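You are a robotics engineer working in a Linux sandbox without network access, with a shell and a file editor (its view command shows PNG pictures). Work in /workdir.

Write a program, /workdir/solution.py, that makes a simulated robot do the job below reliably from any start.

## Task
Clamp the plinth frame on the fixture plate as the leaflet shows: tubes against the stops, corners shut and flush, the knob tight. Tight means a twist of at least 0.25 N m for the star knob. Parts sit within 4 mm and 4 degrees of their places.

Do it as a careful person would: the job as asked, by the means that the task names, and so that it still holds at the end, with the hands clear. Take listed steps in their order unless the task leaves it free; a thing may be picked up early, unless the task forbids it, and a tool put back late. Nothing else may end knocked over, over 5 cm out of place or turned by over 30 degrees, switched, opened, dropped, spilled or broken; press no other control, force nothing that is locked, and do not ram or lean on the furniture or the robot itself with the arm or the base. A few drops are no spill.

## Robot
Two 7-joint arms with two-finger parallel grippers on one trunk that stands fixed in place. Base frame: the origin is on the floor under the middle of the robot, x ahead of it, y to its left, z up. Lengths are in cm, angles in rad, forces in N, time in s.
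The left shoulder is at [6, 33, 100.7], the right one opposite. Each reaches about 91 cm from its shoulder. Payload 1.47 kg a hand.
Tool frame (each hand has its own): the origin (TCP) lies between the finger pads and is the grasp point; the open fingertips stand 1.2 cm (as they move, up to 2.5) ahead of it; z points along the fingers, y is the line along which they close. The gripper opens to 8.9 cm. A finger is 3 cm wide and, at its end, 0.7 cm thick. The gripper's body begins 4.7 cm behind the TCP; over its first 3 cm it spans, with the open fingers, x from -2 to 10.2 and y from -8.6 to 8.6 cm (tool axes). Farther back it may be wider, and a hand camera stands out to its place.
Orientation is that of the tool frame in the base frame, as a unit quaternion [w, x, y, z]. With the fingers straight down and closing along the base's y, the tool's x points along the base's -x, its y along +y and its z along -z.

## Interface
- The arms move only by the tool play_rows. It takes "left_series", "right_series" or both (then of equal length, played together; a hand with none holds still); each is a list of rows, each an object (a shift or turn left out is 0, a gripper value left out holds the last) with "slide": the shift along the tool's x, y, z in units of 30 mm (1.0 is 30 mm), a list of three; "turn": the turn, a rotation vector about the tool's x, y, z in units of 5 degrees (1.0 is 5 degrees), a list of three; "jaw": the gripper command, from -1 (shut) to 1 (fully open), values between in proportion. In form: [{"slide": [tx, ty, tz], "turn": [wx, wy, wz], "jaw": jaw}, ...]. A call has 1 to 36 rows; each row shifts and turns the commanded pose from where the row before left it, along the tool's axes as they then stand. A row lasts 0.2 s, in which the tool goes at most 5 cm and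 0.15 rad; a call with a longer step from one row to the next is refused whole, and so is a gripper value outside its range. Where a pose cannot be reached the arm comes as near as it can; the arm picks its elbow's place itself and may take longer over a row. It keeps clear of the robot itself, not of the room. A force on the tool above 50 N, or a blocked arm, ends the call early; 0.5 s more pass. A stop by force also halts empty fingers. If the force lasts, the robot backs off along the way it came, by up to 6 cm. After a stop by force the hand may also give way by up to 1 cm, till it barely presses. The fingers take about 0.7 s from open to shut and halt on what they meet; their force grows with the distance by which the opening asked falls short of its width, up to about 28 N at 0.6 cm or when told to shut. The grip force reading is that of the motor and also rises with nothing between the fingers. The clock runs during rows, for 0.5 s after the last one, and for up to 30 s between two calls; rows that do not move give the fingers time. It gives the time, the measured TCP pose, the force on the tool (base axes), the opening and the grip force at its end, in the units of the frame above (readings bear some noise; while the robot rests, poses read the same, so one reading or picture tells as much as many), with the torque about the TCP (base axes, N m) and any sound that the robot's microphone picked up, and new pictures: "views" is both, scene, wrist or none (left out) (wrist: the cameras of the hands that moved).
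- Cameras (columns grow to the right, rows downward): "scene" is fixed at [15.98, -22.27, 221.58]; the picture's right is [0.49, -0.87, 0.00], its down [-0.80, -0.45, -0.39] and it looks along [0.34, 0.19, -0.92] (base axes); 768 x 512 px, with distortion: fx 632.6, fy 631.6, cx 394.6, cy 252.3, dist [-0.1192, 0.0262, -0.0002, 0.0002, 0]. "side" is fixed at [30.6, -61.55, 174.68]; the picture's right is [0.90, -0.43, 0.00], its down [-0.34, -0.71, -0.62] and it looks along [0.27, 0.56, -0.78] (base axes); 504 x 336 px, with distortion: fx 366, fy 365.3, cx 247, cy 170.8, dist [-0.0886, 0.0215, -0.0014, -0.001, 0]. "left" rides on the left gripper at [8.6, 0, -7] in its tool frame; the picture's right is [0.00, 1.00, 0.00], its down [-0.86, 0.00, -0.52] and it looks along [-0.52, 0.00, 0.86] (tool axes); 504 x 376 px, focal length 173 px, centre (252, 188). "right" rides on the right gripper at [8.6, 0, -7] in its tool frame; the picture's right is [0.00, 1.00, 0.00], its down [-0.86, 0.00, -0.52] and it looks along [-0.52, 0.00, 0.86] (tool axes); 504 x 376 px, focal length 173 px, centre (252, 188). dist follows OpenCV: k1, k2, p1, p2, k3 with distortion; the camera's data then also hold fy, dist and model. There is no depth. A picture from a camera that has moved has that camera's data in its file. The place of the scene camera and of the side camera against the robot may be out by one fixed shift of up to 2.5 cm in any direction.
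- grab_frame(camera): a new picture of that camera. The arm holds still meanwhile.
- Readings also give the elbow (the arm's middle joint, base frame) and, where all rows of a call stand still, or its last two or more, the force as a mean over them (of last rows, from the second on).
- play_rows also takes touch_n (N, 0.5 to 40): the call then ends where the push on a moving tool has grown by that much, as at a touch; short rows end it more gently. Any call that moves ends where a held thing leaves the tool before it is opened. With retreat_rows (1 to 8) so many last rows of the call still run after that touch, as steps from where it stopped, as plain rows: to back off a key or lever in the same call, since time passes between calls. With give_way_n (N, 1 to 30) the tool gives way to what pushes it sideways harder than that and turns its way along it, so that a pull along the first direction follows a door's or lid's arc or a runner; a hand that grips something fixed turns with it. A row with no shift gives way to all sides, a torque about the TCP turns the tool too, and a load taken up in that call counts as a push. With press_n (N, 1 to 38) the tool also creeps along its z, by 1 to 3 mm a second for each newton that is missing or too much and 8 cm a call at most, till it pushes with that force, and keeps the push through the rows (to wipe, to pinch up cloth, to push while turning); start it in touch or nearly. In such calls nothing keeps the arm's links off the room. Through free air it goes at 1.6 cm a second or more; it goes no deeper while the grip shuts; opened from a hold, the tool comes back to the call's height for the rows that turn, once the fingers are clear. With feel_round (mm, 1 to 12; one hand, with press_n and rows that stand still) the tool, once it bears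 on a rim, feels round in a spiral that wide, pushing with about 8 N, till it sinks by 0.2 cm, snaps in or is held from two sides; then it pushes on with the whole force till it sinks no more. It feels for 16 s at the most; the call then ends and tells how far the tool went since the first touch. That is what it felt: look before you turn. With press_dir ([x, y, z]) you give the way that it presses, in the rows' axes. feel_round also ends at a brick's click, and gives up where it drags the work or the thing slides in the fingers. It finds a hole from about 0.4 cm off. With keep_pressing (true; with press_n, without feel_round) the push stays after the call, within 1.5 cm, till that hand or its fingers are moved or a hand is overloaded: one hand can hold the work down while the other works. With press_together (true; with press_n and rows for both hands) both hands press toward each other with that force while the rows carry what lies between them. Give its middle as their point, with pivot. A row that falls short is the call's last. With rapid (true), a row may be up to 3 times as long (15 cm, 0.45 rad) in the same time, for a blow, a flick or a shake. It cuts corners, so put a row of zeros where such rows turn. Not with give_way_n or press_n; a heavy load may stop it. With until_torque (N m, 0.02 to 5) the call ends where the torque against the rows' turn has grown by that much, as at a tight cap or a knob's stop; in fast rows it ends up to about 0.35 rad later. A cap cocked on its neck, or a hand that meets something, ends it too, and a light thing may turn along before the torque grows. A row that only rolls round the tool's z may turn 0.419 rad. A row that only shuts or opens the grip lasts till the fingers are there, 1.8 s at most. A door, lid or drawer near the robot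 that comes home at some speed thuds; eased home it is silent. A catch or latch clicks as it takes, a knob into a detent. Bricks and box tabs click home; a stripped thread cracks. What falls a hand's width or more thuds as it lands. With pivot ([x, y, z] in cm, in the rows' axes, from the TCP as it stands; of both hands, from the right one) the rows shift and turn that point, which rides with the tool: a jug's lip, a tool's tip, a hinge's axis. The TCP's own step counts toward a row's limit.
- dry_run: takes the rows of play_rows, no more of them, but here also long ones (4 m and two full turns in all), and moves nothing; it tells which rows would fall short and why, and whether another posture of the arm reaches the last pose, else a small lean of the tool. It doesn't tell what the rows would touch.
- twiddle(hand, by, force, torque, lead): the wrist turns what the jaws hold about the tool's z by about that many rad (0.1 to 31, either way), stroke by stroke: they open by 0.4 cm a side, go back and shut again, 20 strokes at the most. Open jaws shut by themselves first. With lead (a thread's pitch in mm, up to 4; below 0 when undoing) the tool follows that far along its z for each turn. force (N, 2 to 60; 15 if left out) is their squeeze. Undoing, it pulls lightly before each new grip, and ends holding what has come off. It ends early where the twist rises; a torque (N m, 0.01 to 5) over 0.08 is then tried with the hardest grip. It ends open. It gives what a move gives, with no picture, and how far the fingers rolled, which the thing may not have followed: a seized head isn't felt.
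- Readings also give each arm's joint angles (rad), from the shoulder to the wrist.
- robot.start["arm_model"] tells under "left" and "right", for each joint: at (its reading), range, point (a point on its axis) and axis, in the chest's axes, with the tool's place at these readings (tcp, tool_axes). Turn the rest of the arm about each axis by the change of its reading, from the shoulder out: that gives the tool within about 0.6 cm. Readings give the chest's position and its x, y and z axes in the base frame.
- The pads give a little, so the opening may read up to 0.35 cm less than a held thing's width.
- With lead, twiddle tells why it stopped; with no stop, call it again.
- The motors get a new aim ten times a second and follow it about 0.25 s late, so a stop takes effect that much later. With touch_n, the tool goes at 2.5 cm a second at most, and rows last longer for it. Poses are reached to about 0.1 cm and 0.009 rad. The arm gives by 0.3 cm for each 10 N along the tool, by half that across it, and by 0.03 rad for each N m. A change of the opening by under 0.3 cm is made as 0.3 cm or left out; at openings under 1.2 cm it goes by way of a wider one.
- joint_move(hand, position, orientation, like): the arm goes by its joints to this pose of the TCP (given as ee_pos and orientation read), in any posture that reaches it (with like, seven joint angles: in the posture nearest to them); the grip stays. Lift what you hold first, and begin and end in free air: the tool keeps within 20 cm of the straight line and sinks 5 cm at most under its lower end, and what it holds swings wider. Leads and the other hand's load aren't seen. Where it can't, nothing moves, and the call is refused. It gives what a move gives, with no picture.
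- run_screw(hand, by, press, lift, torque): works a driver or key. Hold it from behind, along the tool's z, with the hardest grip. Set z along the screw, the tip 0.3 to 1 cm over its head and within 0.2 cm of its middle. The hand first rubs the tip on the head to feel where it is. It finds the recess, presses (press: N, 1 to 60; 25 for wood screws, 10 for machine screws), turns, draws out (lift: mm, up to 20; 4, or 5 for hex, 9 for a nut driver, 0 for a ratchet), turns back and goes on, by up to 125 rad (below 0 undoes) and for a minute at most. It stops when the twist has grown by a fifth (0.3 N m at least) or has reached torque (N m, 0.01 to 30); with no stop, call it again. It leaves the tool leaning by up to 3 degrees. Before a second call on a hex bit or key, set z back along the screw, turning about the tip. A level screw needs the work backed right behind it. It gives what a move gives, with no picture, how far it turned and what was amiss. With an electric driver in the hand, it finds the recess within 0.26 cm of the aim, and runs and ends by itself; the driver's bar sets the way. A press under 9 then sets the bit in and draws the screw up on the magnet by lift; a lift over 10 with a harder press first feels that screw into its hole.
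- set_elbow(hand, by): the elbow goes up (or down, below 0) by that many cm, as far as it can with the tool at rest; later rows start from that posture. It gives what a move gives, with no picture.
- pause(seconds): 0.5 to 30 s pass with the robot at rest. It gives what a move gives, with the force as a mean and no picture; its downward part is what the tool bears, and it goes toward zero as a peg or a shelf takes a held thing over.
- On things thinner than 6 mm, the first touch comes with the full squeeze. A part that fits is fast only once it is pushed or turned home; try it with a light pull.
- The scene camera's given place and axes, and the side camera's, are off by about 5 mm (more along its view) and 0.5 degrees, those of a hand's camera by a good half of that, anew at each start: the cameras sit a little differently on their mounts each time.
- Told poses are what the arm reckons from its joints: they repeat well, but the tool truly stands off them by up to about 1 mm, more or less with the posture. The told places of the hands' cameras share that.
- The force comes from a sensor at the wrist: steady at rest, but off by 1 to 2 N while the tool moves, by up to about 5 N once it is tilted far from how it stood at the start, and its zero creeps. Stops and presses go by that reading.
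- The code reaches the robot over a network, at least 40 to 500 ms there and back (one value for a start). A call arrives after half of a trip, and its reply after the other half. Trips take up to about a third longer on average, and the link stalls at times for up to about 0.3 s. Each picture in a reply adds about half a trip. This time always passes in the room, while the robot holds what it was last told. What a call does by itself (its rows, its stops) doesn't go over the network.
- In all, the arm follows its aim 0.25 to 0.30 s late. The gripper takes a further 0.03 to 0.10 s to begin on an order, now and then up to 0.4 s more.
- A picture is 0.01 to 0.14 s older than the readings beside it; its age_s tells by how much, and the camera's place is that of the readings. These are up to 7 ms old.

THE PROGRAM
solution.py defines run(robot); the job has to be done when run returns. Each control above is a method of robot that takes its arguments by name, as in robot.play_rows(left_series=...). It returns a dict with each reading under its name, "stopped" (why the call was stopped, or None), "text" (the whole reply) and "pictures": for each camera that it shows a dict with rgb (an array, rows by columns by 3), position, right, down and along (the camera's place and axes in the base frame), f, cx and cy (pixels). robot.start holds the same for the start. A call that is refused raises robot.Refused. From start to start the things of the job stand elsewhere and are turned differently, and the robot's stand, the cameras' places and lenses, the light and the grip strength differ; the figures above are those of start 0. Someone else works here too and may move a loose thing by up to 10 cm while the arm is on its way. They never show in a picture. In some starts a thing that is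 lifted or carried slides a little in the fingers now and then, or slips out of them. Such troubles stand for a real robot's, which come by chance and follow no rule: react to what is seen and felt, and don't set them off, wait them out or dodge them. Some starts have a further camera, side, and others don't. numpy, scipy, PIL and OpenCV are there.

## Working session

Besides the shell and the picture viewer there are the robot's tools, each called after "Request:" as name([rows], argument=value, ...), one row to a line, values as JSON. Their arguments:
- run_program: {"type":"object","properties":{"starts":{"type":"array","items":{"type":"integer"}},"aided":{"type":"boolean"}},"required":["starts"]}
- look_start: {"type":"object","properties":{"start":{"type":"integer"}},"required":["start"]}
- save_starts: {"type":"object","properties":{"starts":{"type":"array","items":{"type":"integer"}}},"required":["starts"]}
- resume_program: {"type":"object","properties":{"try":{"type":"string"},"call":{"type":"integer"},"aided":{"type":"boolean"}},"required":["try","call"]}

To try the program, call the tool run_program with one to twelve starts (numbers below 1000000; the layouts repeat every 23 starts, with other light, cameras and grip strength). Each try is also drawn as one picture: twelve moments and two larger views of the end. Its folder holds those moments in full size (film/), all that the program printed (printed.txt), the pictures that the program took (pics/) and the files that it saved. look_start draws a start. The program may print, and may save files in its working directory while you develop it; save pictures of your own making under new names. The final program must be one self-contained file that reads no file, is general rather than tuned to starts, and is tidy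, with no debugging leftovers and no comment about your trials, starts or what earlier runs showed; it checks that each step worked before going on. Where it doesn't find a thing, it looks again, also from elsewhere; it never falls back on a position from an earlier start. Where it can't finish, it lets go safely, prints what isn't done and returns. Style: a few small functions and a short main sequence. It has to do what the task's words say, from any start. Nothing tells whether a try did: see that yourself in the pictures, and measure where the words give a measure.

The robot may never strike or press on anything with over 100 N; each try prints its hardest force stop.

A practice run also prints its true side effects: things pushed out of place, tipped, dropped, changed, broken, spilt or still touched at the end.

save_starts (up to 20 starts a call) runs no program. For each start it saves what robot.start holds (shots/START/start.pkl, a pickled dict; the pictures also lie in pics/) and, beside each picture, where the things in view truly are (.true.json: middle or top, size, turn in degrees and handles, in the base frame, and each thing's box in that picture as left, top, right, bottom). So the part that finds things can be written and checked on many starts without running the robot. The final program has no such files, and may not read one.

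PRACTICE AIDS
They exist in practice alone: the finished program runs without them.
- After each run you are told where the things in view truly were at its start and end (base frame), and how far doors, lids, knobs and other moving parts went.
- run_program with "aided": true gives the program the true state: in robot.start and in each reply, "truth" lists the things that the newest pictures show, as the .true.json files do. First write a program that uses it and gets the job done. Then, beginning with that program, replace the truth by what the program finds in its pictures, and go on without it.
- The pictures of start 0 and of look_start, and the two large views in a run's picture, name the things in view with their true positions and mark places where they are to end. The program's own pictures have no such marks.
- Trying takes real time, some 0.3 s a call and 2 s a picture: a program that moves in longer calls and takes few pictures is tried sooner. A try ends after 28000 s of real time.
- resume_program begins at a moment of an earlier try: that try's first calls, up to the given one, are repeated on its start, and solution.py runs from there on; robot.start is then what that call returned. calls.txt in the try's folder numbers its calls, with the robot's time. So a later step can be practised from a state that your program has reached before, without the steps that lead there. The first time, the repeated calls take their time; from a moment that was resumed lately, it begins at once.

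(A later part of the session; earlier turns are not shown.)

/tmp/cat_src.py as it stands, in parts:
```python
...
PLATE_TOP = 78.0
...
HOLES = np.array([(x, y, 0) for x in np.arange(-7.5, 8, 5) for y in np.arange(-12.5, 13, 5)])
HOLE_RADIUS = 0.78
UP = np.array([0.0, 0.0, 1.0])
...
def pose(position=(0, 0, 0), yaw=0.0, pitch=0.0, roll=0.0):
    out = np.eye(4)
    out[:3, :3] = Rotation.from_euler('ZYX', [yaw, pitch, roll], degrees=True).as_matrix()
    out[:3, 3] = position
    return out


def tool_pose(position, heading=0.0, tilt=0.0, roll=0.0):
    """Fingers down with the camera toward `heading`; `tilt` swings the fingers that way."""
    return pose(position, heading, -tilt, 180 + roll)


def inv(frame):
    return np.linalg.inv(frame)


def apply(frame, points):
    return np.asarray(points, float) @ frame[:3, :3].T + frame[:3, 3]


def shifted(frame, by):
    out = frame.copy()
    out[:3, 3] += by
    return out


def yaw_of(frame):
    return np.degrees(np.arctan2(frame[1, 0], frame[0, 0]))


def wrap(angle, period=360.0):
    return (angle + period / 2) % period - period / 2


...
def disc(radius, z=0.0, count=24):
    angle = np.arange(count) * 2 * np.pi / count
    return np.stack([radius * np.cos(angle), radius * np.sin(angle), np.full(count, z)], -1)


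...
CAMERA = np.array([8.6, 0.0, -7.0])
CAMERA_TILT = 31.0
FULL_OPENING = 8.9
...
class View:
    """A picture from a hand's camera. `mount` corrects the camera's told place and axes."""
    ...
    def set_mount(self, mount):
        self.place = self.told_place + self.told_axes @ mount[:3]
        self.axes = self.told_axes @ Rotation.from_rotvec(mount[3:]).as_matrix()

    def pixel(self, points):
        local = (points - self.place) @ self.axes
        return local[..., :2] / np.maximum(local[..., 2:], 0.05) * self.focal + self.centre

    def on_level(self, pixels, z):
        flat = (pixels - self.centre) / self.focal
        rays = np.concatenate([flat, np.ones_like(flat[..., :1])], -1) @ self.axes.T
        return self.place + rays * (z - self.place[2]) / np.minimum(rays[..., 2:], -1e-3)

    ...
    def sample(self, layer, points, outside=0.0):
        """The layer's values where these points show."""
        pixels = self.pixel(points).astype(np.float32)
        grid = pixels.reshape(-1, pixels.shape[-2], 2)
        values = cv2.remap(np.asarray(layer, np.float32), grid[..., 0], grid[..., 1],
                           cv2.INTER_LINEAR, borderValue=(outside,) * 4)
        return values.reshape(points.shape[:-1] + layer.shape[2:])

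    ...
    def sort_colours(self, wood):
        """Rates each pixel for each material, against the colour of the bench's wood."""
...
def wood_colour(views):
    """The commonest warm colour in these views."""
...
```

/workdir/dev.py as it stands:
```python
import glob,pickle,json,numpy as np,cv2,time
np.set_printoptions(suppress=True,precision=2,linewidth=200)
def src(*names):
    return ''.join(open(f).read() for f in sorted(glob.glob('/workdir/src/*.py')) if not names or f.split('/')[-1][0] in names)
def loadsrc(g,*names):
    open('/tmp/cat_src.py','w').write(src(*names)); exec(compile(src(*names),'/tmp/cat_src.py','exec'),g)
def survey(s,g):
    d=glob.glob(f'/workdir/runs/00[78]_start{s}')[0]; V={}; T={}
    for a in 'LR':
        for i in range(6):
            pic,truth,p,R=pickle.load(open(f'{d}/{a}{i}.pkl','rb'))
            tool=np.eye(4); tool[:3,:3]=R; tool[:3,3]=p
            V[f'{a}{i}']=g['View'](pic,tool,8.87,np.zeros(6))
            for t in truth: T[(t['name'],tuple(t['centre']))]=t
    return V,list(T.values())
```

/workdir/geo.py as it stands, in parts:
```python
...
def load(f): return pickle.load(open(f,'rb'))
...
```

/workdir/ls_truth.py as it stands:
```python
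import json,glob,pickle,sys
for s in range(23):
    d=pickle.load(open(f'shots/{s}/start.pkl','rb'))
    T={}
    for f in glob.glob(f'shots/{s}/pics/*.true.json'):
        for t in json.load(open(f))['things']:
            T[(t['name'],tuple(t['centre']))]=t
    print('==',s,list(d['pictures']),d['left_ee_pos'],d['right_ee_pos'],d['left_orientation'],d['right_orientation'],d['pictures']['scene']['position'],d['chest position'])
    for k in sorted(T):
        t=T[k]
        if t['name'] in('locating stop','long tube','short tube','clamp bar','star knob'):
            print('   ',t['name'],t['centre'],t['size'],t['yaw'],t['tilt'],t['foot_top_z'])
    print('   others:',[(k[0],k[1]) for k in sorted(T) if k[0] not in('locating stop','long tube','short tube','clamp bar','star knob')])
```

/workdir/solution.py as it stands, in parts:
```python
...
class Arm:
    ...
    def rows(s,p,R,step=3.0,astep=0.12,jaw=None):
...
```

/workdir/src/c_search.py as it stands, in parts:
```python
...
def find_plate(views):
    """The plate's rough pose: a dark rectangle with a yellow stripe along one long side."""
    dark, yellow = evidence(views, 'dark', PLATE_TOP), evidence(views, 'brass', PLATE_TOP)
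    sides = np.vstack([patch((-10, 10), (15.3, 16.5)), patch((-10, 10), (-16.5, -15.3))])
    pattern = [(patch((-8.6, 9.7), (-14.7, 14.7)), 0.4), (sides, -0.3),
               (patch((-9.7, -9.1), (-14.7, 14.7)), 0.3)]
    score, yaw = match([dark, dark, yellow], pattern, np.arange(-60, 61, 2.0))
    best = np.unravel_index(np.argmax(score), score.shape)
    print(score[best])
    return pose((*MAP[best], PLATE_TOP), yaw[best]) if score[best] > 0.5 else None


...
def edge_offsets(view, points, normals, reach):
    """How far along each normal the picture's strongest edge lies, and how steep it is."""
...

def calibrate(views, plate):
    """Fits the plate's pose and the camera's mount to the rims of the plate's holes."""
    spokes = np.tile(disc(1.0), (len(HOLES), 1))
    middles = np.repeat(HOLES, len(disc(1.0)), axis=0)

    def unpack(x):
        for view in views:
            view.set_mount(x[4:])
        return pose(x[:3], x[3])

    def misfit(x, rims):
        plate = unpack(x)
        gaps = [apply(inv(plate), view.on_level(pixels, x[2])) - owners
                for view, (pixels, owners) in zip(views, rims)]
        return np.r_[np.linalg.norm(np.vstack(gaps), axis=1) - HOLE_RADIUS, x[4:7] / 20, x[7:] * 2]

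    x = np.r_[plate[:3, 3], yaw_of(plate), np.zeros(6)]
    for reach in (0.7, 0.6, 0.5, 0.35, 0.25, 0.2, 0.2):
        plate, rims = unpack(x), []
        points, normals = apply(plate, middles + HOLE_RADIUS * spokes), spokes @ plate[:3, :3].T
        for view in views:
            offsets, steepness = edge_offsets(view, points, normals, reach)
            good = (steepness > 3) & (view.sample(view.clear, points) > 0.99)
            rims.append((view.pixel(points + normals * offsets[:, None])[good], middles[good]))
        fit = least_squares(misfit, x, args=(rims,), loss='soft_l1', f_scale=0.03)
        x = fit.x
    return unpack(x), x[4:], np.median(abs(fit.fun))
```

View /workdir/v/m.png

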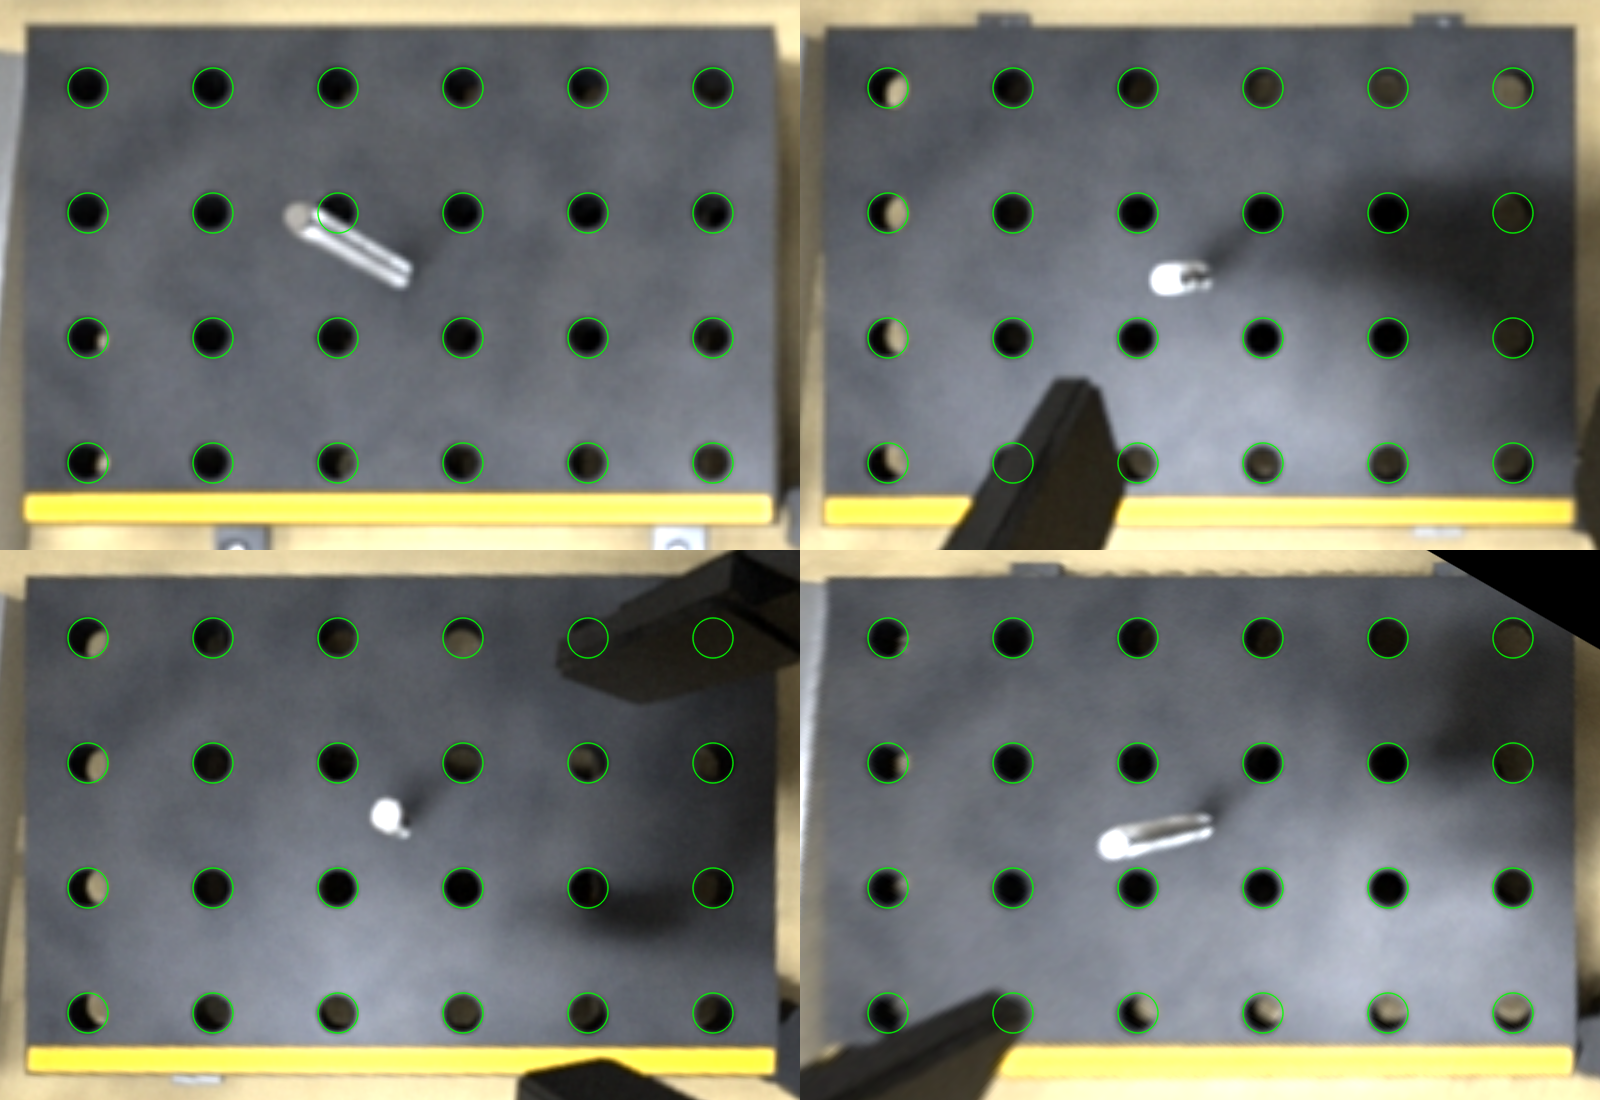

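```bash
cd /workdir && python3 - <<'E'
s=open('/workdir/src/c_search.py').read()
s=s.replace("    print(score[best])\n","")
s=s[:s.index("def calibrate")]+'''def calibrate(views, plate):
    """Fits the plate's pose and the camera's mount to the rims of the plate's holes."""
    spokes = np.tile(disc(1.0), (len(HOLES), 1))
    middles = np.repeat(HOLES, len(disc(1.0)), axis=0)

    def unpack(x):
        for view in views:
            view.set_mount(x[5:])
        return pose(x[:3], x[3]), x[4]

    def misfit(x, rims):
        plate, radius = unpack(x)
        gaps = [apply(inv(plate), view.on_level(pixels, x[2])) - owners
                for view, (pixels, owners) in zip(views, rims)]
        doubts = np.r_[(x[2] - PLATE_TOP) * ZW, x[5:8] / 20, x[8:] * 2]
        return np.r_[np.linalg.norm(np.vstack(gaps), axis=1) - radius, np.tile(doubts, 10)]

    x = np.r_[plate[:3, 3], yaw_of(plate), HOLE_RADIUS, np.zeros(6)]
    for reach in (0.9, 0.8, 0.7, 0.6, 0.5, 0.4, 0.3, 0.3, 0.3, 0.3):
        (plate, radius), rims = unpack(x), []
        points, normals = apply(plate, middles + radius * spokes), spokes @ plate[:3, :3].T
        for view in views:
            offsets, steepness = edge_offsets(view, points, normals, reach)
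            good = (steepness > ST) & (view.sample(view.clear, points) > 0.99)
            rims.append((view.pixel(points + normals * offsets[:, None])[good], middles[good]))
        fit = least_squares(misfit, x, args=(rims,), loss='soft_l1', f_scale=0.03, max_nfev=6)
        x = fit.x
    return unpack(x)[0], x[5:], np.median(abs(fit.fun)), x[4]
'''
open('/workdir/src/c_search.py','w').write(s)
E
cat > t_plate.py <<'E'
from dev import *
import sys
loadsrc(globals(),'a','b','c')
cal=pickle.load(open('v/cal.pkl','rb'))
for gam,ZW,ST in eval(sys.argv[1]):
  E=[]
  for s in range(23):
    V,T=survey(s,globals()); t=time.time(); r={}
    for a in 'LR':
        vs=[V[a+str(i)] for i in range(6)]
        for v in vs: v.shades=cv2.GaussianBlur((v.rgb/64)**gam*8*.5/gam,(0,0),.6)
        y=round(cal[s]['L'][0][1,3])
        p,m,e,rad=calibrate(vs[3:]+[vs[0]],pose((61.75,y-.6,78),0.5))
        E.append(np.r_[p[:3,3]-(61.5,y,78),yaw_of(p),e,rad,m[:3],np.degrees(m[3:])])
  E=np.array(E); np.set_printoptions(precision=3)
  print(gam,ZW,ST,'\n mean',E.mean(0),'\n std',E.std(0),'\n max',abs(E).max(0),flush=True)
E
python3 t_plate.py "[(.5,0,3),(.5,1,3)]" > v/o1.txt & python3 t_plate.py "[(1,0,3),(1,1,3)]" ; wait; cat v/o1.txt
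```

```text
1 0 3 
 mean [ 0.001 -0.166 -0.015  0.324  0.041  0.756  0.111 -0.046 -0.003 -0.124 -0.085 -0.311] 
 std [0.144 0.324 0.306 0.93  0.05  0.022 0.316 0.224 0.479 0.236 0.345 0.975] 
 max [0.603 1.018 1.018 3.565 0.215 0.79  1.206 1.107 1.237 0.666 1.09  3.541]
1 1 3 
 mean [-0.007 -0.153  0.028  0.347  0.042  0.755  0.084 -0.009 -0.058 -0.1   -0.084 -0.324] 
 std [0.179 0.329 0.318 0.93  0.052 0.023 0.3   0.24  0.464 0.287 0.353 0.967] 
 max [0.673 1.017 1.399 3.625 0.215 0.787 1.195 1.069 1.256 1.026 1.022 3.605]
0.5 0 3 
 mean [-0.019 -0.178 -0.032  0.143  0.037  0.713  0.089 -0.045  0.003 -0.109 -0.062 -0.157] 
 std [0.155 0.322 0.348 0.675 0.034 0.095 0.269 0.351 0.432 0.462 0.291 0.728] 
 max [0.577 1.028 1.102 2.755 0.194 0.791 0.977 1.439 1.066 2.19  0.775 2.717]
0.5 1 3 
 mean [-0.003 -0.172 -0.039  0.182  0.036  0.738  0.062 -0.051  0.02  -0.121 -0.041 -0.194] 
 std [0.132 0.303 0.278 0.649 0.031 0.067 0.367 0.231 0.47  0.263 0.421 0.716] 
 max [0.596 0.945 0.906 2.737 0.194 1.124 1.572 0.921 1.114 0.764 1.941 2.7  ]
```

```bash
cd /workdir && python3 - <<'E'
s=open('/workdir/src/c_search.py').read()
s=s[:s.index("def calibrate")]+'''def hole_pixels(view, plate):
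    """Where the plate's holes show in this view: their places on the plate and their pixels."""
    step, span = 0.05, np.arange(-40, 41)
    window = np.stack(np.meshgrid(span, span, [0], indexing='ij'), -1)[:, :, 0] * step
    ring = np.exp(-((np.linalg.norm(window, axis=-1) - HOLE_RADIUS) / RW) ** 2)[20:-20, 20:-20]
    places, pixels = [], []
    for hole in HOLES:
        points = apply(plate, hole + window)
        if view.sample(view.clear, points[20:-20, 20:-20]).min() < 0.99:
            continue
        shades = ndimage.gaussian_filter(view.sample(view.shades, points), (1, 1, 0))
        slope = np.linalg.norm(np.gradient(shades, axis=(0, 1)), axis=(0, -1))
        answer = cv2.matchTemplate(slope ** PW, ring.astype(np.float32), cv2.TM_CCOEFF_NORMED)
        if answer.max() > 0.5:
            peak = np.array(ndimage.center_of_mass(np.maximum(answer - 0.9 * answer.max(), 0)))
            places.append(hole)
            pixels.append(view.pixel(apply(plate, hole + (*(peak - 20) * step, 0))))
    return np.reshape(places, (-1, 3)), np.reshape(pixels, (-1, 2))


def calibrate(views, plate):
    """Fits the plate's pose and the camera's mount to the plate's holes."""
    def misfit(x, holes):
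        gaps = []
        for view, (places, pixels) in zip(views, holes):
            view.set_mount(x[4:])
            gaps.append((view.on_level(pixels, x[2]) - apply(pose(x[:3], x[3]), places)).ravel())
        return np.r_[np.concatenate(gaps), (x[2] - PLATE_TOP) * ZW, x[4:7] * PP, x[7:] * PP * 50]

    x = np.r_[plate[:3, 3], yaw_of(plate), np.zeros(6)]
    for _ in range(3):
        holes = [hole_pixels(view, pose(x[:3], x[3])) for view in views]
        fit = least_squares(misfit, x, args=(holes,), loss='soft_l1', f_scale=0.04)
        x = fit.x
        misfit(x, holes)
    return pose(x[:3], x[3]), x[4:], np.percentile(abs(fit.fun), 80), sum(len(h[0]) for h in holes)
'''
open('/workdir/src/c_search.py','w').write(s)
E
sed -i 's/for gam,ZW,ST in/for gam,ZW,PW,RW,PP in/; s/print(gam,ZW,ST/print(gam,ZW,PW,RW,PP/' t_plate.py
python3 t_plate.py "[(.5,0,.5,.1,.1),(.5,1,.5,.1,.1),(.5,1,.5,.1,.3)]" > v/o1.txt & python3 t_plate.py "[(1,1,.5,.1,.1),(.5,1,1,.1,.1),(.5,1,.5,.15,.1)]" ; wait; cat v/o1.txt
```

```text
1 1 0.5 0.1 0.1 
 mean [-0.017 -0.038 -0.056 -0.055  0.014 75.239 -0.004  0.003  0.031 -0.009 -0.023  0.026] 
 std [0.071 0.094 0.111 0.116 0.004 6.186 0.164 0.157 0.364 0.156 0.181 0.231] 
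 max [ 0.163  0.284  0.444  0.381  0.026 84.     0.349  0.57   1.064  0.479  0.465  0.646]
0.5 1 1 0.1 0.1 
 mean [-0.011 -0.04  -0.054 -0.061  0.018 67.435 -0.003  0.     0.024 -0.011 -0.026  0.031] 
 std [0.072 0.093 0.106 0.117 0.004 9.479 0.166 0.155 0.365 0.158 0.188 0.232] 
 max [ 0.167  0.286  0.437  0.409  0.028 82.     0.358  0.544  1.061  0.48   0.489  0.63 ]
0.5 1 0.5 0.15 0.1 
 mean [-0.014 -0.038 -0.055 -0.055  0.015 72.826 -0.004 -0.001  0.028 -0.015 -0.023  0.025] 
 std [0.071 0.094 0.109 0.116 0.004 6.418 0.165 0.157 0.364 0.16  0.185 0.23 ] 
 max [ 0.167  0.287  0.439  0.379  0.027 84.     0.352  0.561  1.062  0.474  0.476  0.633]
0.5 0 0.5 0.1 0.1 
 mean [-0.014 -0.037 -0.063 -0.055  0.015 69.283 -0.004 -0.004  0.036 -0.019 -0.025  0.024] 
 std [0.071 0.096 0.128 0.122 0.004 9.285 0.164 0.158 0.366 0.155 0.186 0.229] 
 max [ 0.166  0.3    0.487  0.407  0.026 83.     0.355  0.578  1.11   0.48   0.481  0.625]
0.5 1 0.5 0.1 0.1 
 mean [-0.014 -0.039 -0.054 -0.058  0.015 69.326 -0.003  0.001  0.027 -0.013 -0.024  0.027] 
 std [0.071 0.094 0.108 0.117 0.004 9.229 0.165 0.156 0.364 0.156 0.186 0.23 ] 
 max [ 0.166  0.286  0.44   0.399  0.026 83.     0.353  0.563  1.064  0.475  0.482  0.639]
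0.5 1 0.5 0.1 0.3 
 mean [-0.014 -0.039 -0.054 -0.056  0.016 69.37  -0.004  0.001  0.028 -0.012 -0.023  0.025] 
 std [0.071 0.093 0.108 0.116 0.004 9.218 0.164 0.153 0.36  0.146 0.182 0.225] 
 max [ 0.166  0.283  0.429  0.386  0.028 83.     0.355  0.564  1.051  0.453  0.485  0.626]
```

```bash
cd /workdir && python3 - <<'E'
s=open('/workdir/src/c_search.py').read()
s=s.replace("/ RW)","/ 0.1)").replace("slope ** PW","np.sqrt(slope)").replace("(x[2] - PLATE_TOP) * ZW, x[4:7] * PP, x[7:] * PP * 50","x[2] - PLATE_TOP, x[4:7] / 10, x[7:] * 5").replace("view.sample(view.shades, points), (1, 1, 0)","view.sample(view.rgb, points), (2, 2, 0)")
s=s.replace(", np.percentile(abs(fit.fun), 80), sum(len(h[0]) for h in holes)",", np.percentile(abs(fit.fun), 80)")
open('/workdir/src/c_search.py','w').write(s)
E
cat > src/f_hand.py <<'E'


# ---------------------------------------------------------------- moving a hand

def angles_of(frame):
    """Heading, tilt and roll of a tool pose."""
    upright = Rotation.from_matrix(frame[:3, :3] * (1, -1, -1))
    return upright.as_euler('ZYX', degrees=True) * (1, -1, 1)


def between(start, goal, stride, swing=6.5):
    """Poses in even steps from start (left out) to goal."""
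    first = np.r_[start[:3, 3], angles_of(start)]
    change = np.r_[goal[:3, 3], angles_of(goal)] - first
    count = np.ceil(max(np.linalg.norm(change[:3]) / stride, abs(change[3:]).sum() / swing, 1))
    steps = first + change * np.arange(1, count + 1)[:, None] / count
    return [tool_pose(step[:3], *step[3:]) for step in steps]


def rows_along(poses):
    steps = [inv(here) @ there for here, there in zip(poses, poses[1:])]
    return [{'slide': (step[:3, 3] / 3).tolist(),
             'turn': (Rotation.from_matrix(step[:3, :3]).as_rotvec(degrees=True) / 5).tolist()}
            for step in steps]


class Hand:
    """One arm: its readings, the pose it was last told, and its camera's corrections."""

    def __init__(self, robot, name):
        self.robot, self.name = robot, name
        self.side = 1 if name == 'left' else -1
        self.mount, self.wood, self.plate = np.zeros(6), None, None
        self.note(robot.start)

    def note(self, reply):
        self.reply = reply
        self.pose = pose(reply[f'{self.name}_ee_pos'])
        turn = np.roll(reply[f'{self.name}_orientation'], -1)
        self.pose[:3, :3] = Rotation.from_quat(turn).as_matrix()
        self.aim = self.pose
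        self.opening = reply[f'{self.name}_grip_width']
        self.force = np.array(reply[f'{self.name}_force'])
        return reply['stopped']

    def play(self, rows, **options):
        """Plays the rows; gives the reason if they were stopped."""
        for first in range(0, len(rows), 36):
            series = {f'{self.name}_series': rows[first:first + 36]}
            stopped = self.note(self.robot.play_rows(**series, **options))
            if stopped:
                return stopped
        return None

    def move(self, *goals, stride=3.5, **options):
        poses = [self.aim]
        for goal in goals:
            poses += between(poses[-1], goal, stride)
        stopped = self.play(rows_along(poses), **options)
        miss = self.pose[:3, 3] - poses[-1][:3, 3]
        if not stopped and np.linalg.norm(miss) < 0.25:
            self.aim = shifted(poses[-1], 0.3 * miss)
        return stopped

    def grip(self, opening):
        aim = self.aim
        self.play([{'jaw': float(np.clip(2 * opening / FULL_OPENING - 1, -1, 1))}])
        self.aim = aim

    def unfold(self, goal):
        """Goes by the joints to a posture with every joint well inside its range."""
        turn = np.roll(Rotation.from_matrix(goal[:3, :3]).as_quat(), 1)
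        self.note(self.robot.joint_move(hand=self.name, position=goal[:3, 3].tolist(),
                                        orientation=turn.tolist(), like=[0, 0.5, 0, 1.8, 0, 1, 0]))

    def look(self):
        picture = self.robot.grab_frame(camera=self.name)['pictures'][self.name]
        view = View(picture, self.pose, self.opening, self.mount)
        if self.wood is not None:
            view.sort_colours(self.wood)
        return view


def camera_at(place, heading=0.0, tilt=CAMERA_TILT):
    """The tool pose that puts the camera there; at the default tilt it looks straight down."""
    frame = tool_pose((0, 0, 0), heading, tilt)
    return shifted(frame, place - apply(frame, CAMERA))
E
cat > ex6.py <<'E'

import pickle
np.set_printoptions(suppress=True,precision=2,linewidth=200)
def T(h,name=None):
    return [t for t in h.reply['truth'] if name is None or t['name']==name]
def say(h,tag,full=False):
    print(f"[{h.reply['time_s']:.1f}] {tag}: {h.name} pos {h.pose[:3,3]} ang {angles_of(h.pose)} F {h.force} M {h.reply[h.name+'_moment']} w {h.opening} gf {h.reply[h.name+'_finger_force']} stop={h.reply['stopped']}")
    if full: print('   TEXT',[l for l in h.reply['text'].split('\n') if not l.startswith(('left_','right_','chest','time'))])
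N=[0]
def snap(h,tag):
    rep=h.robot.grab_frame(camera=h.name); pic=rep['pictures'][h.name]; h.reply=dict(h.reply,truth=rep['truth'])
    N[0]+=1; n=f'{N[0]:02d}_{tag}'
    pickle.dump((pic,rep.get('truth'),h.pose,h.opening,h.mount,h.wood,h.plate),open(n+'.pkl','wb')); cv2.imwrite(n+'.png',pic['rgb'][...,::-1])
def near(h,name,p):
    t=min(T(h,name),key=lambda t:np.linalg.norm(np.array(t['centre'][:2])-p[:2])); return t
def show(h,name,p):
    t=near(h,name,np.array(p)); print('   truth',name,t['centre'],t['yaw'],t['tilt'])
def setup(robot):
    L,R=Hand(robot,'left'),Hand(robot,'right'); parts={}
    for h in (L,R): h.unfold(tool_pose((56,38*h.side,97)))
    for h,ps in ((L,[((50,28,104),0,31),((80,37,104),0,31),((62,10,102),0,31),((60,6,97),-85,31),((66,16,98),50,0)]),(R,[((50,-14,104),0,31),((80,-26,104),0,31),((62,0,102),0,31),((60,4,97),85,31),((64,-6,98),-30,0)])):
        vs=[]
        for p in ps:
            h.move(camera_at(*p)); vs.append(h.look())
            for t in robot.grab_frame(camera=h.name)['truth']: parts[tuple(t['centre'])]=t
        h.wood=wood_colour(vs[:3])
        for v in vs: v.sort_colours(h.wood)
        vs=[vs[0]]+vs[2:]
        h.plate,h.mount,e=calibrate(vs,find_plate(vs[:2])); print(h.plate[:3,3],yaw_of(h.plate),h.mount,e)
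        h.move(tool_pose((50,38*h.side,97)))
    return L,R,list(parts.values())
def pick(h,g,w,tag,back=4):
    hover=g@pose((0,0,-back)); hi=hover.copy(); hi[2,3]=92; cur=h.aim.copy(); cur[2,3]=max(92,cur[2,3])
    h.grip(w); h.move(cur,hi,hover); snap(h,tag+'_hover')
    h.move(g,stride=1,touch_n=6); say(h,'down')
    h.grip(0); say(h,'shut')
    h.move(shifted(h.aim,(0,0,4)),stride=1.5); say(h,'lift'); snap(h,tag+'_held')
    h.move(shifted(h.aim,(0,0,90-h.aim[2,3])))
def leave(h,w,tag):
    h.grip(w); h.move(h.aim@pose((0,0,-5))); snap(h,tag+'_left'); h.move(shifted(h.aim,(0,0,91-h.aim[2,3])))
def run(robot):
    L,R,parts=setup(robot)
    P=lambda n:sorted([t for t in parts if t['name']==n],key=lambda t:t['centre'][0])
    for t in parts: print(t['name'],t['centre'],t['yaw'])
    holes=[(7.5,-7.5),(2.5,-12.5),(2.5,12.5),(7.5,7.5)]
    for i,(t,hole) in enumerate(zip(P('locating stop'),holes)):
        c=np.array(t['centre']); tilt=[0,0,25,30][i]; hd=[0,0,0,0][i]
        g=tool_pose(c+(0,0,1.2),hd,tilt)@pose((0,0,-1.3))
        pick(R,g,4.5,f'stop{i}')
        inhand=inv(g)@pose(c,hd)
        tgt=apply(R.plate,(*hole,0.6))+[(0,0,0),(0.15,0,0),(0,0.25,0),(0,0,0)][i]
        goal=pose(tgt,[-30,-30,30,30][i])@inv(inhand)
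        R.move(shifted(goal,(0,0,9)),shifted(goal,(0,0,2.6))); say(R,'above'); snap(R,f'stop{i}_above'); show(R,'locating stop',tgt); print(tgt)
        R.move(shifted(goal,(0,0,-.3)),stride=.2,touch_n=6); say(R,'in',1); print(goal[:3,3])
        if R.pose[2,3]>goal[2,3]+.2:
            R.play([{}]*3,press_n=15,feel_round=5,press_dir=(R.pose[:3,:3].T@-UP).tolist()); say(R,'feel',1)
        leave(R,4.5,f'stop{i}'); show(R,'locating stop',tgt)
    R.move(tool_pose((50,-38,97)))
    def tube(t,goal,hd,off,pushes,tag):
        c=np.array(t['centre']); y=wrap(t['yaw'],180)
        tilt=0 if c[0]<72 else 15
        g=pose(c,y)@tool_pose((off,0,0),0,tilt)@pose((0,0,-1.8+(0 if tilt==0 else -.3)))
        pick(L,g,4,tag); inhand=inv(g)@pose(c,y)
        go=L.plate@pose((*goal,1),hd)@inv(inhand); st=shifted(go,-.3*np.sum(pushes,0))
        L.move(shifted(st,(0,0,8)),shifted(st,(0,0,1))); say(L,'above'); snap(L,tag+'_above')
        L.move(shifted(st,(0,0,-.3)),stride=.1,touch_n=4); say(L,'set'); print(st[:3,3])
        L.move(shifted(L.aim,(0,0,.15)))
        for p in pushes:
            L.move(shifted(L.aim,.6*np.array(p)),stride=.05,touch_n=4); say(L,'push'); print(go[:3,3])
        L.move(shifted(L.aim,(0,0,-.3)),stride=.05,touch_n=4); say(L,'set')
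        leave(L,3.2,tag); show(L,t['name'],go[:3,3])
        L.move(camera_at(apply(L.plate,(-3,0,20)))); snap(L,tag+'_top')
    lo,sh=P('long tube'),P('short tube')
    tube(lo[0],(5.25,0),-90,1.2,[(1,0,0)],'long0')
    tube(sh[0],(.1,10.25),0,-1.3,[(0,1,0),(1,0,0)],'short0')
    tube(sh[1],(.1,-10.25),0,-1.3,[(0,-1,0),(1,0,0)],'short1')
    tube(lo[1],(-5.05,0),-90,1.2,[(1,0,0)],'long1')
    L.move(tool_pose((50,38,97)))
    t=P('clamp bar')[0]; c=np.array(t['centre']); y=wrap(t['yaw']+90,180)
    g=pose(c,y)@tool_pose((0,0,0),0,10)@pose((0,0,-2.35))
    pick(R,g,4.5,'bar'); inhand=inv(g)@pose(c,y)
    go=R.plate@pose((0,0,2.6))@inv(inhand)
    R.move(shifted(go,(0,0,7)),shifted(go,(0,0,3))); snap(R,'bar_above'); show(R,'clamp bar',go[:3,3])
    R.move(shifted(go,(0,0,-.3)),stride=.2,touch_n=5); say(R,'in',1); print(go[:3,3])
    if R.pose[2,3]>go[2,3]+.3:
        R.play([{}]*3,press_n=10,feel_round=4,press_dir=(R.pose[:3,:3].T@-UP).tolist()); say(R,'feel',1)
    leave(R,4,'bar'); show(R,'clamp bar',go[:3,3])
    t=P('star knob')[0]; c=np.array(t['centre']); y=wrap(t['yaw'],60)
    g=tool_pose((c[0],c[1],77.3),y,0)
    pick(R,g,6,'knob')
    go=tool_pose(apply(R.plate,(0,0,4.3+3.3)),0,0)
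    R.move(shifted(go,(0,0,4)),shifted(go,(0,0,.8))); say(R,'above'); snap(R,'knob_above'); show(R,'star knob',go[:3,3])
    R.move(shifted(go,(0,0,-1)),stride=.1,touch_n=5); say(R,'in',1); print(go[:3,3]); snap(R,'knob_on'); show(R,'star knob',go[:3,3])
    for i in range(4):
        R.note(robot.twiddle(hand='right',by=15,force=15,torque=0.4,lead=1.5)); say(R,'twiddle',1); snap(R,'knob_tw'); show(R,'star knob',go[:3,3])
    leave(R,6,'knob')
    R.move(camera_at(apply(R.plate,(-3,0,20)))); snap(R,'end')
    for t in T(R): print(t)
E
python3 -c "
from dev import *
open('solution.py','w').write(src('a','b','c','f')+open('ex6.py').read())"; python3 ls_truth.py | grep -A11 "== 3 " | cut -c1-100
```

```text
== 3 ['scene', 'right', 'left', 'side'] [43.94, 14.53, 104.12] [41.47, -20.46, 109.09] [0.0, 0.0, 1.
    clamp bar [48.8, -19.6, 74.6] [2.5, 12.8, 1.2] -163.0 0 [74.0, 75.2]
    locating stop [69.2, -26.3, 76.9] [2.5, 2.5, 5.0] -90.0 0 [74.4, 79.4]
    locating stop [69.2, -20.7, 76.9] [2.5, 2.5, 5.0] -90.0 0 [74.4, 79.4]
    locating stop [73.0, -12.6, 76.5] [2.5, 2.5, 5.0] 92.0 0 [74.0, 79.0]
    locating stop [80.2, -21.8, 76.5] [2.5, 2.5, 5.0] -83.0 0 [74.0, 79.0]
    long tube [49.8, 26.1, 75.0] [22.4, 2.0, 2.0] -176.0 0 [74.0, 76.0]
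    long tube [66.4, 31.2, 75.0] [22.4, 2.0, 2.0] 0.0 0 [74.0, 76.0]
    short tube [54.7, 40.5, 75.0] [8.3, 2.0, 2.0] -58.0 0 [74.0, 76.0]
    short tube [78.4, 39.5, 75.0] [8.3, 2.0, 2.0] 175.0 0 [74.0, 76.0]
    star knob [56.9, -19.2, 75.3] [4.2, 3.8, 2.7] -127.0 0 [74.0, 76.7]
   others: []
```

Request:
run_program(starts=[3], aided=true)

```text
start 3: the program ran to its end; ended at 524 s after 222 calls; force stops 0; side effects: none; picture: runs/009_start3/film.png
truly, at the start (base frame, cm): locating stop middle [69.2, -20.7, 76.9], turned -90.0 degrees; locating stop middle [73.0, -12.6, 76.5], turned 92.0 degrees; locating stop middle [69.2, -26.3, 76.9], turned -90.0 degrees; locating stop middle [80.2, -21.8, 76.5], turned -83.0 degrees; long tube middle [49.8, 26.1, 75.0], turned -176.0 degrees; short tube middle [54.7, 40.5, 75.0], turned -58.0 degrees; short tube middle [78.4, 39.5, 75.0], turned 175.0 degrees; long tube middle [66.4, 31.2, 75.0], turned 0.0 degrees; clamp bar middle [48.8, -19.6, 74.6], turned -163.0 degrees; star knob middle [56.9, -19.2, 75.3], turned -127.0 degrees
truly, at the end (base frame, cm): locating stop middle [69.0, -1.5, 78.5], turned -120.0 degrees; locating stop middle [64.0, 18.5, 78.5], turned 124.0 degrees; locating stop middle [64.0, -6.5, 78.5], turned -124.0 degrees; locating stop middle [69.0, 13.5, 78.5], turned -52.0 degrees; long tube middle [66.8, 5.8, 79.0], turned 90.0 degrees; short tube middle [61.6, 16.3, 79.0], turned 0.0 degrees; short tube middle [62.2, -4.4, 80.1], turned -177.0 degrees; long tube middle [56.6, 5.9, 79.0], turned -89.0 degrees; clamp bar middle [61.6, 6.0, 80.6], turned -90.0 degrees; star knob middle [61.5, 6.0, 82.5], turned -139.0 degrees; push cap middle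 [55.5, 47.5, 74.8], turned -90.0 degrees; ball handle middle [61.5, 47.0, 76.5], turned -90.0 degrees; angle stop middle [68.5, 46.0, 76.5], turned -90.0 degrees; bending lever middle [60.7, 53.5, 76.2], turned 0.0 degrees; tall stop middle [73.5, 46.0, 77.3], turned -90.0 degrees; short stop rack middle [71.0, 46.0, 75.0], turned -90.0 degrees
']
   truth star knob [61.5, 6.0, 82.5] -137.0 0
[517.0] twiddle: right pos [61.55  6.03 84.57] ang [40.96  0.09 -0.4 ] F [-1.   0.3  0.2] M [-0.07, -0.16, 0.0] w 5.62 gf 0.0 stop=the twist at the wrist rose to the torque asked for
   TEXT ['fingers rolled: 0.017', 'strokes: 2', 'stopped: the twist at the wrist rose to the torque asked for']
   truth star knob [61.5, 6.0, 82.5] -139.0 0
{'name': 'locating stop', 'centre': [69.0, -1.5, 78.5], 'size': [2.5, 2.5, 5.0], 'yaw': -120.0, 'tilt': 0, 'foot_top_z': [76.0, 81.0]}
{'name': 'locating stop', 'centre': [64.0, 18.5, 78.5], 'size': [2.5, 2.5, 5.0], 'yaw': 124.0, 'tilt': 0, 'foot_top_z': [76.0, 81.0]}
{'name': 'locating stop', 'centre': [64.0, -6.5, 78.5], 'size': [2.5, 2.5, 5.0], 'yaw': -124.0, 'tilt': 0, 'foot_top_z': [76.0, 81.0]}
{'name': 'locating stop', 'centre': [69.0, 13.5, 78.5], 'size': [2.5, 2.5, 5.0], 'yaw': -52.0, 'tilt': 0, 'foot_top_z': [76.0, 81.0]}
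{'name': 'long tube', 'centre': [66.8, 5.8, 79.0], 'size': [22.4, 2.0, 2.0], 'yaw': 90.0, 'tilt': 0, 'foot_top_z': [78.0, 80.0]}
{'name': 'short tube', 'centre': [61.6, 16.3, 79.0], 'size': [8.3, 2.0, 2.0], 'yaw': 0.0, 'tilt': 0, 'foot_top_z': [78.0, 80.0]}
{'name': 'short tube', 'centre': [62.2, -4.4, 80.1], 'size': [8.3, 2.0, 2.0], 'yaw': -177.0, 'tilt': 15, 'foot_top_z': [78.0, 82.1]}
{'name': 'long tube', 'centre': [56.6, 5.9, 79.0], 'size': [22.4, 2.0, 2.0], 'yaw': -89.0, 'tilt': 0, 'foot_top_z': [78.0, 80.0]}
{'name': 'clamp bar', 'centre': [61.6, 6.0, 80.6], 'size': [2.5, 12.8, 1.2], 'yaw': -90.0, 'tilt': 0, 'foot_top_z': [80.0, 81.2]}
{'name': 'star knob', 'centre': [61.5, 6.0, 82.5], 'size': [4.2, 3.8, 2.7], 'yaw': -139.0, 'tilt': 0, 'foot_top_z': [81.2, 83.9]}
{'name': 'push cap', 'centre': [55.5, 47.5, 74.8], 'size': [1.8, 1.8, 1.6], 'yaw': -90.0, 'tilt': 0, 'foot_top_z': [74.0, 75.6]}
{'name': 'ball handle', 'centre': [61.5, 47.0, 76.5], 'size': [3.3, 3.3, 5.0], 'yaw': -90.0, 'tilt': 0, 'foot_top_z': [74.0, 79.0]}
{'name': 'angle stop', 'centre': [68.5, 46.0, 76.5], 'size': [1.6, 1.6, 4.2], 'yaw': -90.0, 'tilt': 0, 'foot_top_z': [74.4, 78.6]}
{'name': 'bending lever', 'centre': [60.7, 53.5, 76.2], 'size': [17.7, 3.0, 4.4], 'yaw': 0.0, 'tilt': 0, 'foot_top_z': [74.0, 78.4]}
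{'name': 'tall stop', 'centre': [73.5, 46.0, 77.3], 'size': [2.4, 2.4, 5.8], 'yaw': -90.0, 'tilt': 0, 'foot_top_z': [74.4, 80.2]}
{'name': 'short stop rack', 'centre': [71.0, 46.0, 75.0], 'size': [4.4, 9.4, 2.0], 'yaw': -90.0, 'tilt': 0, 'foot_top_z': [74.0, 76.0]}
```

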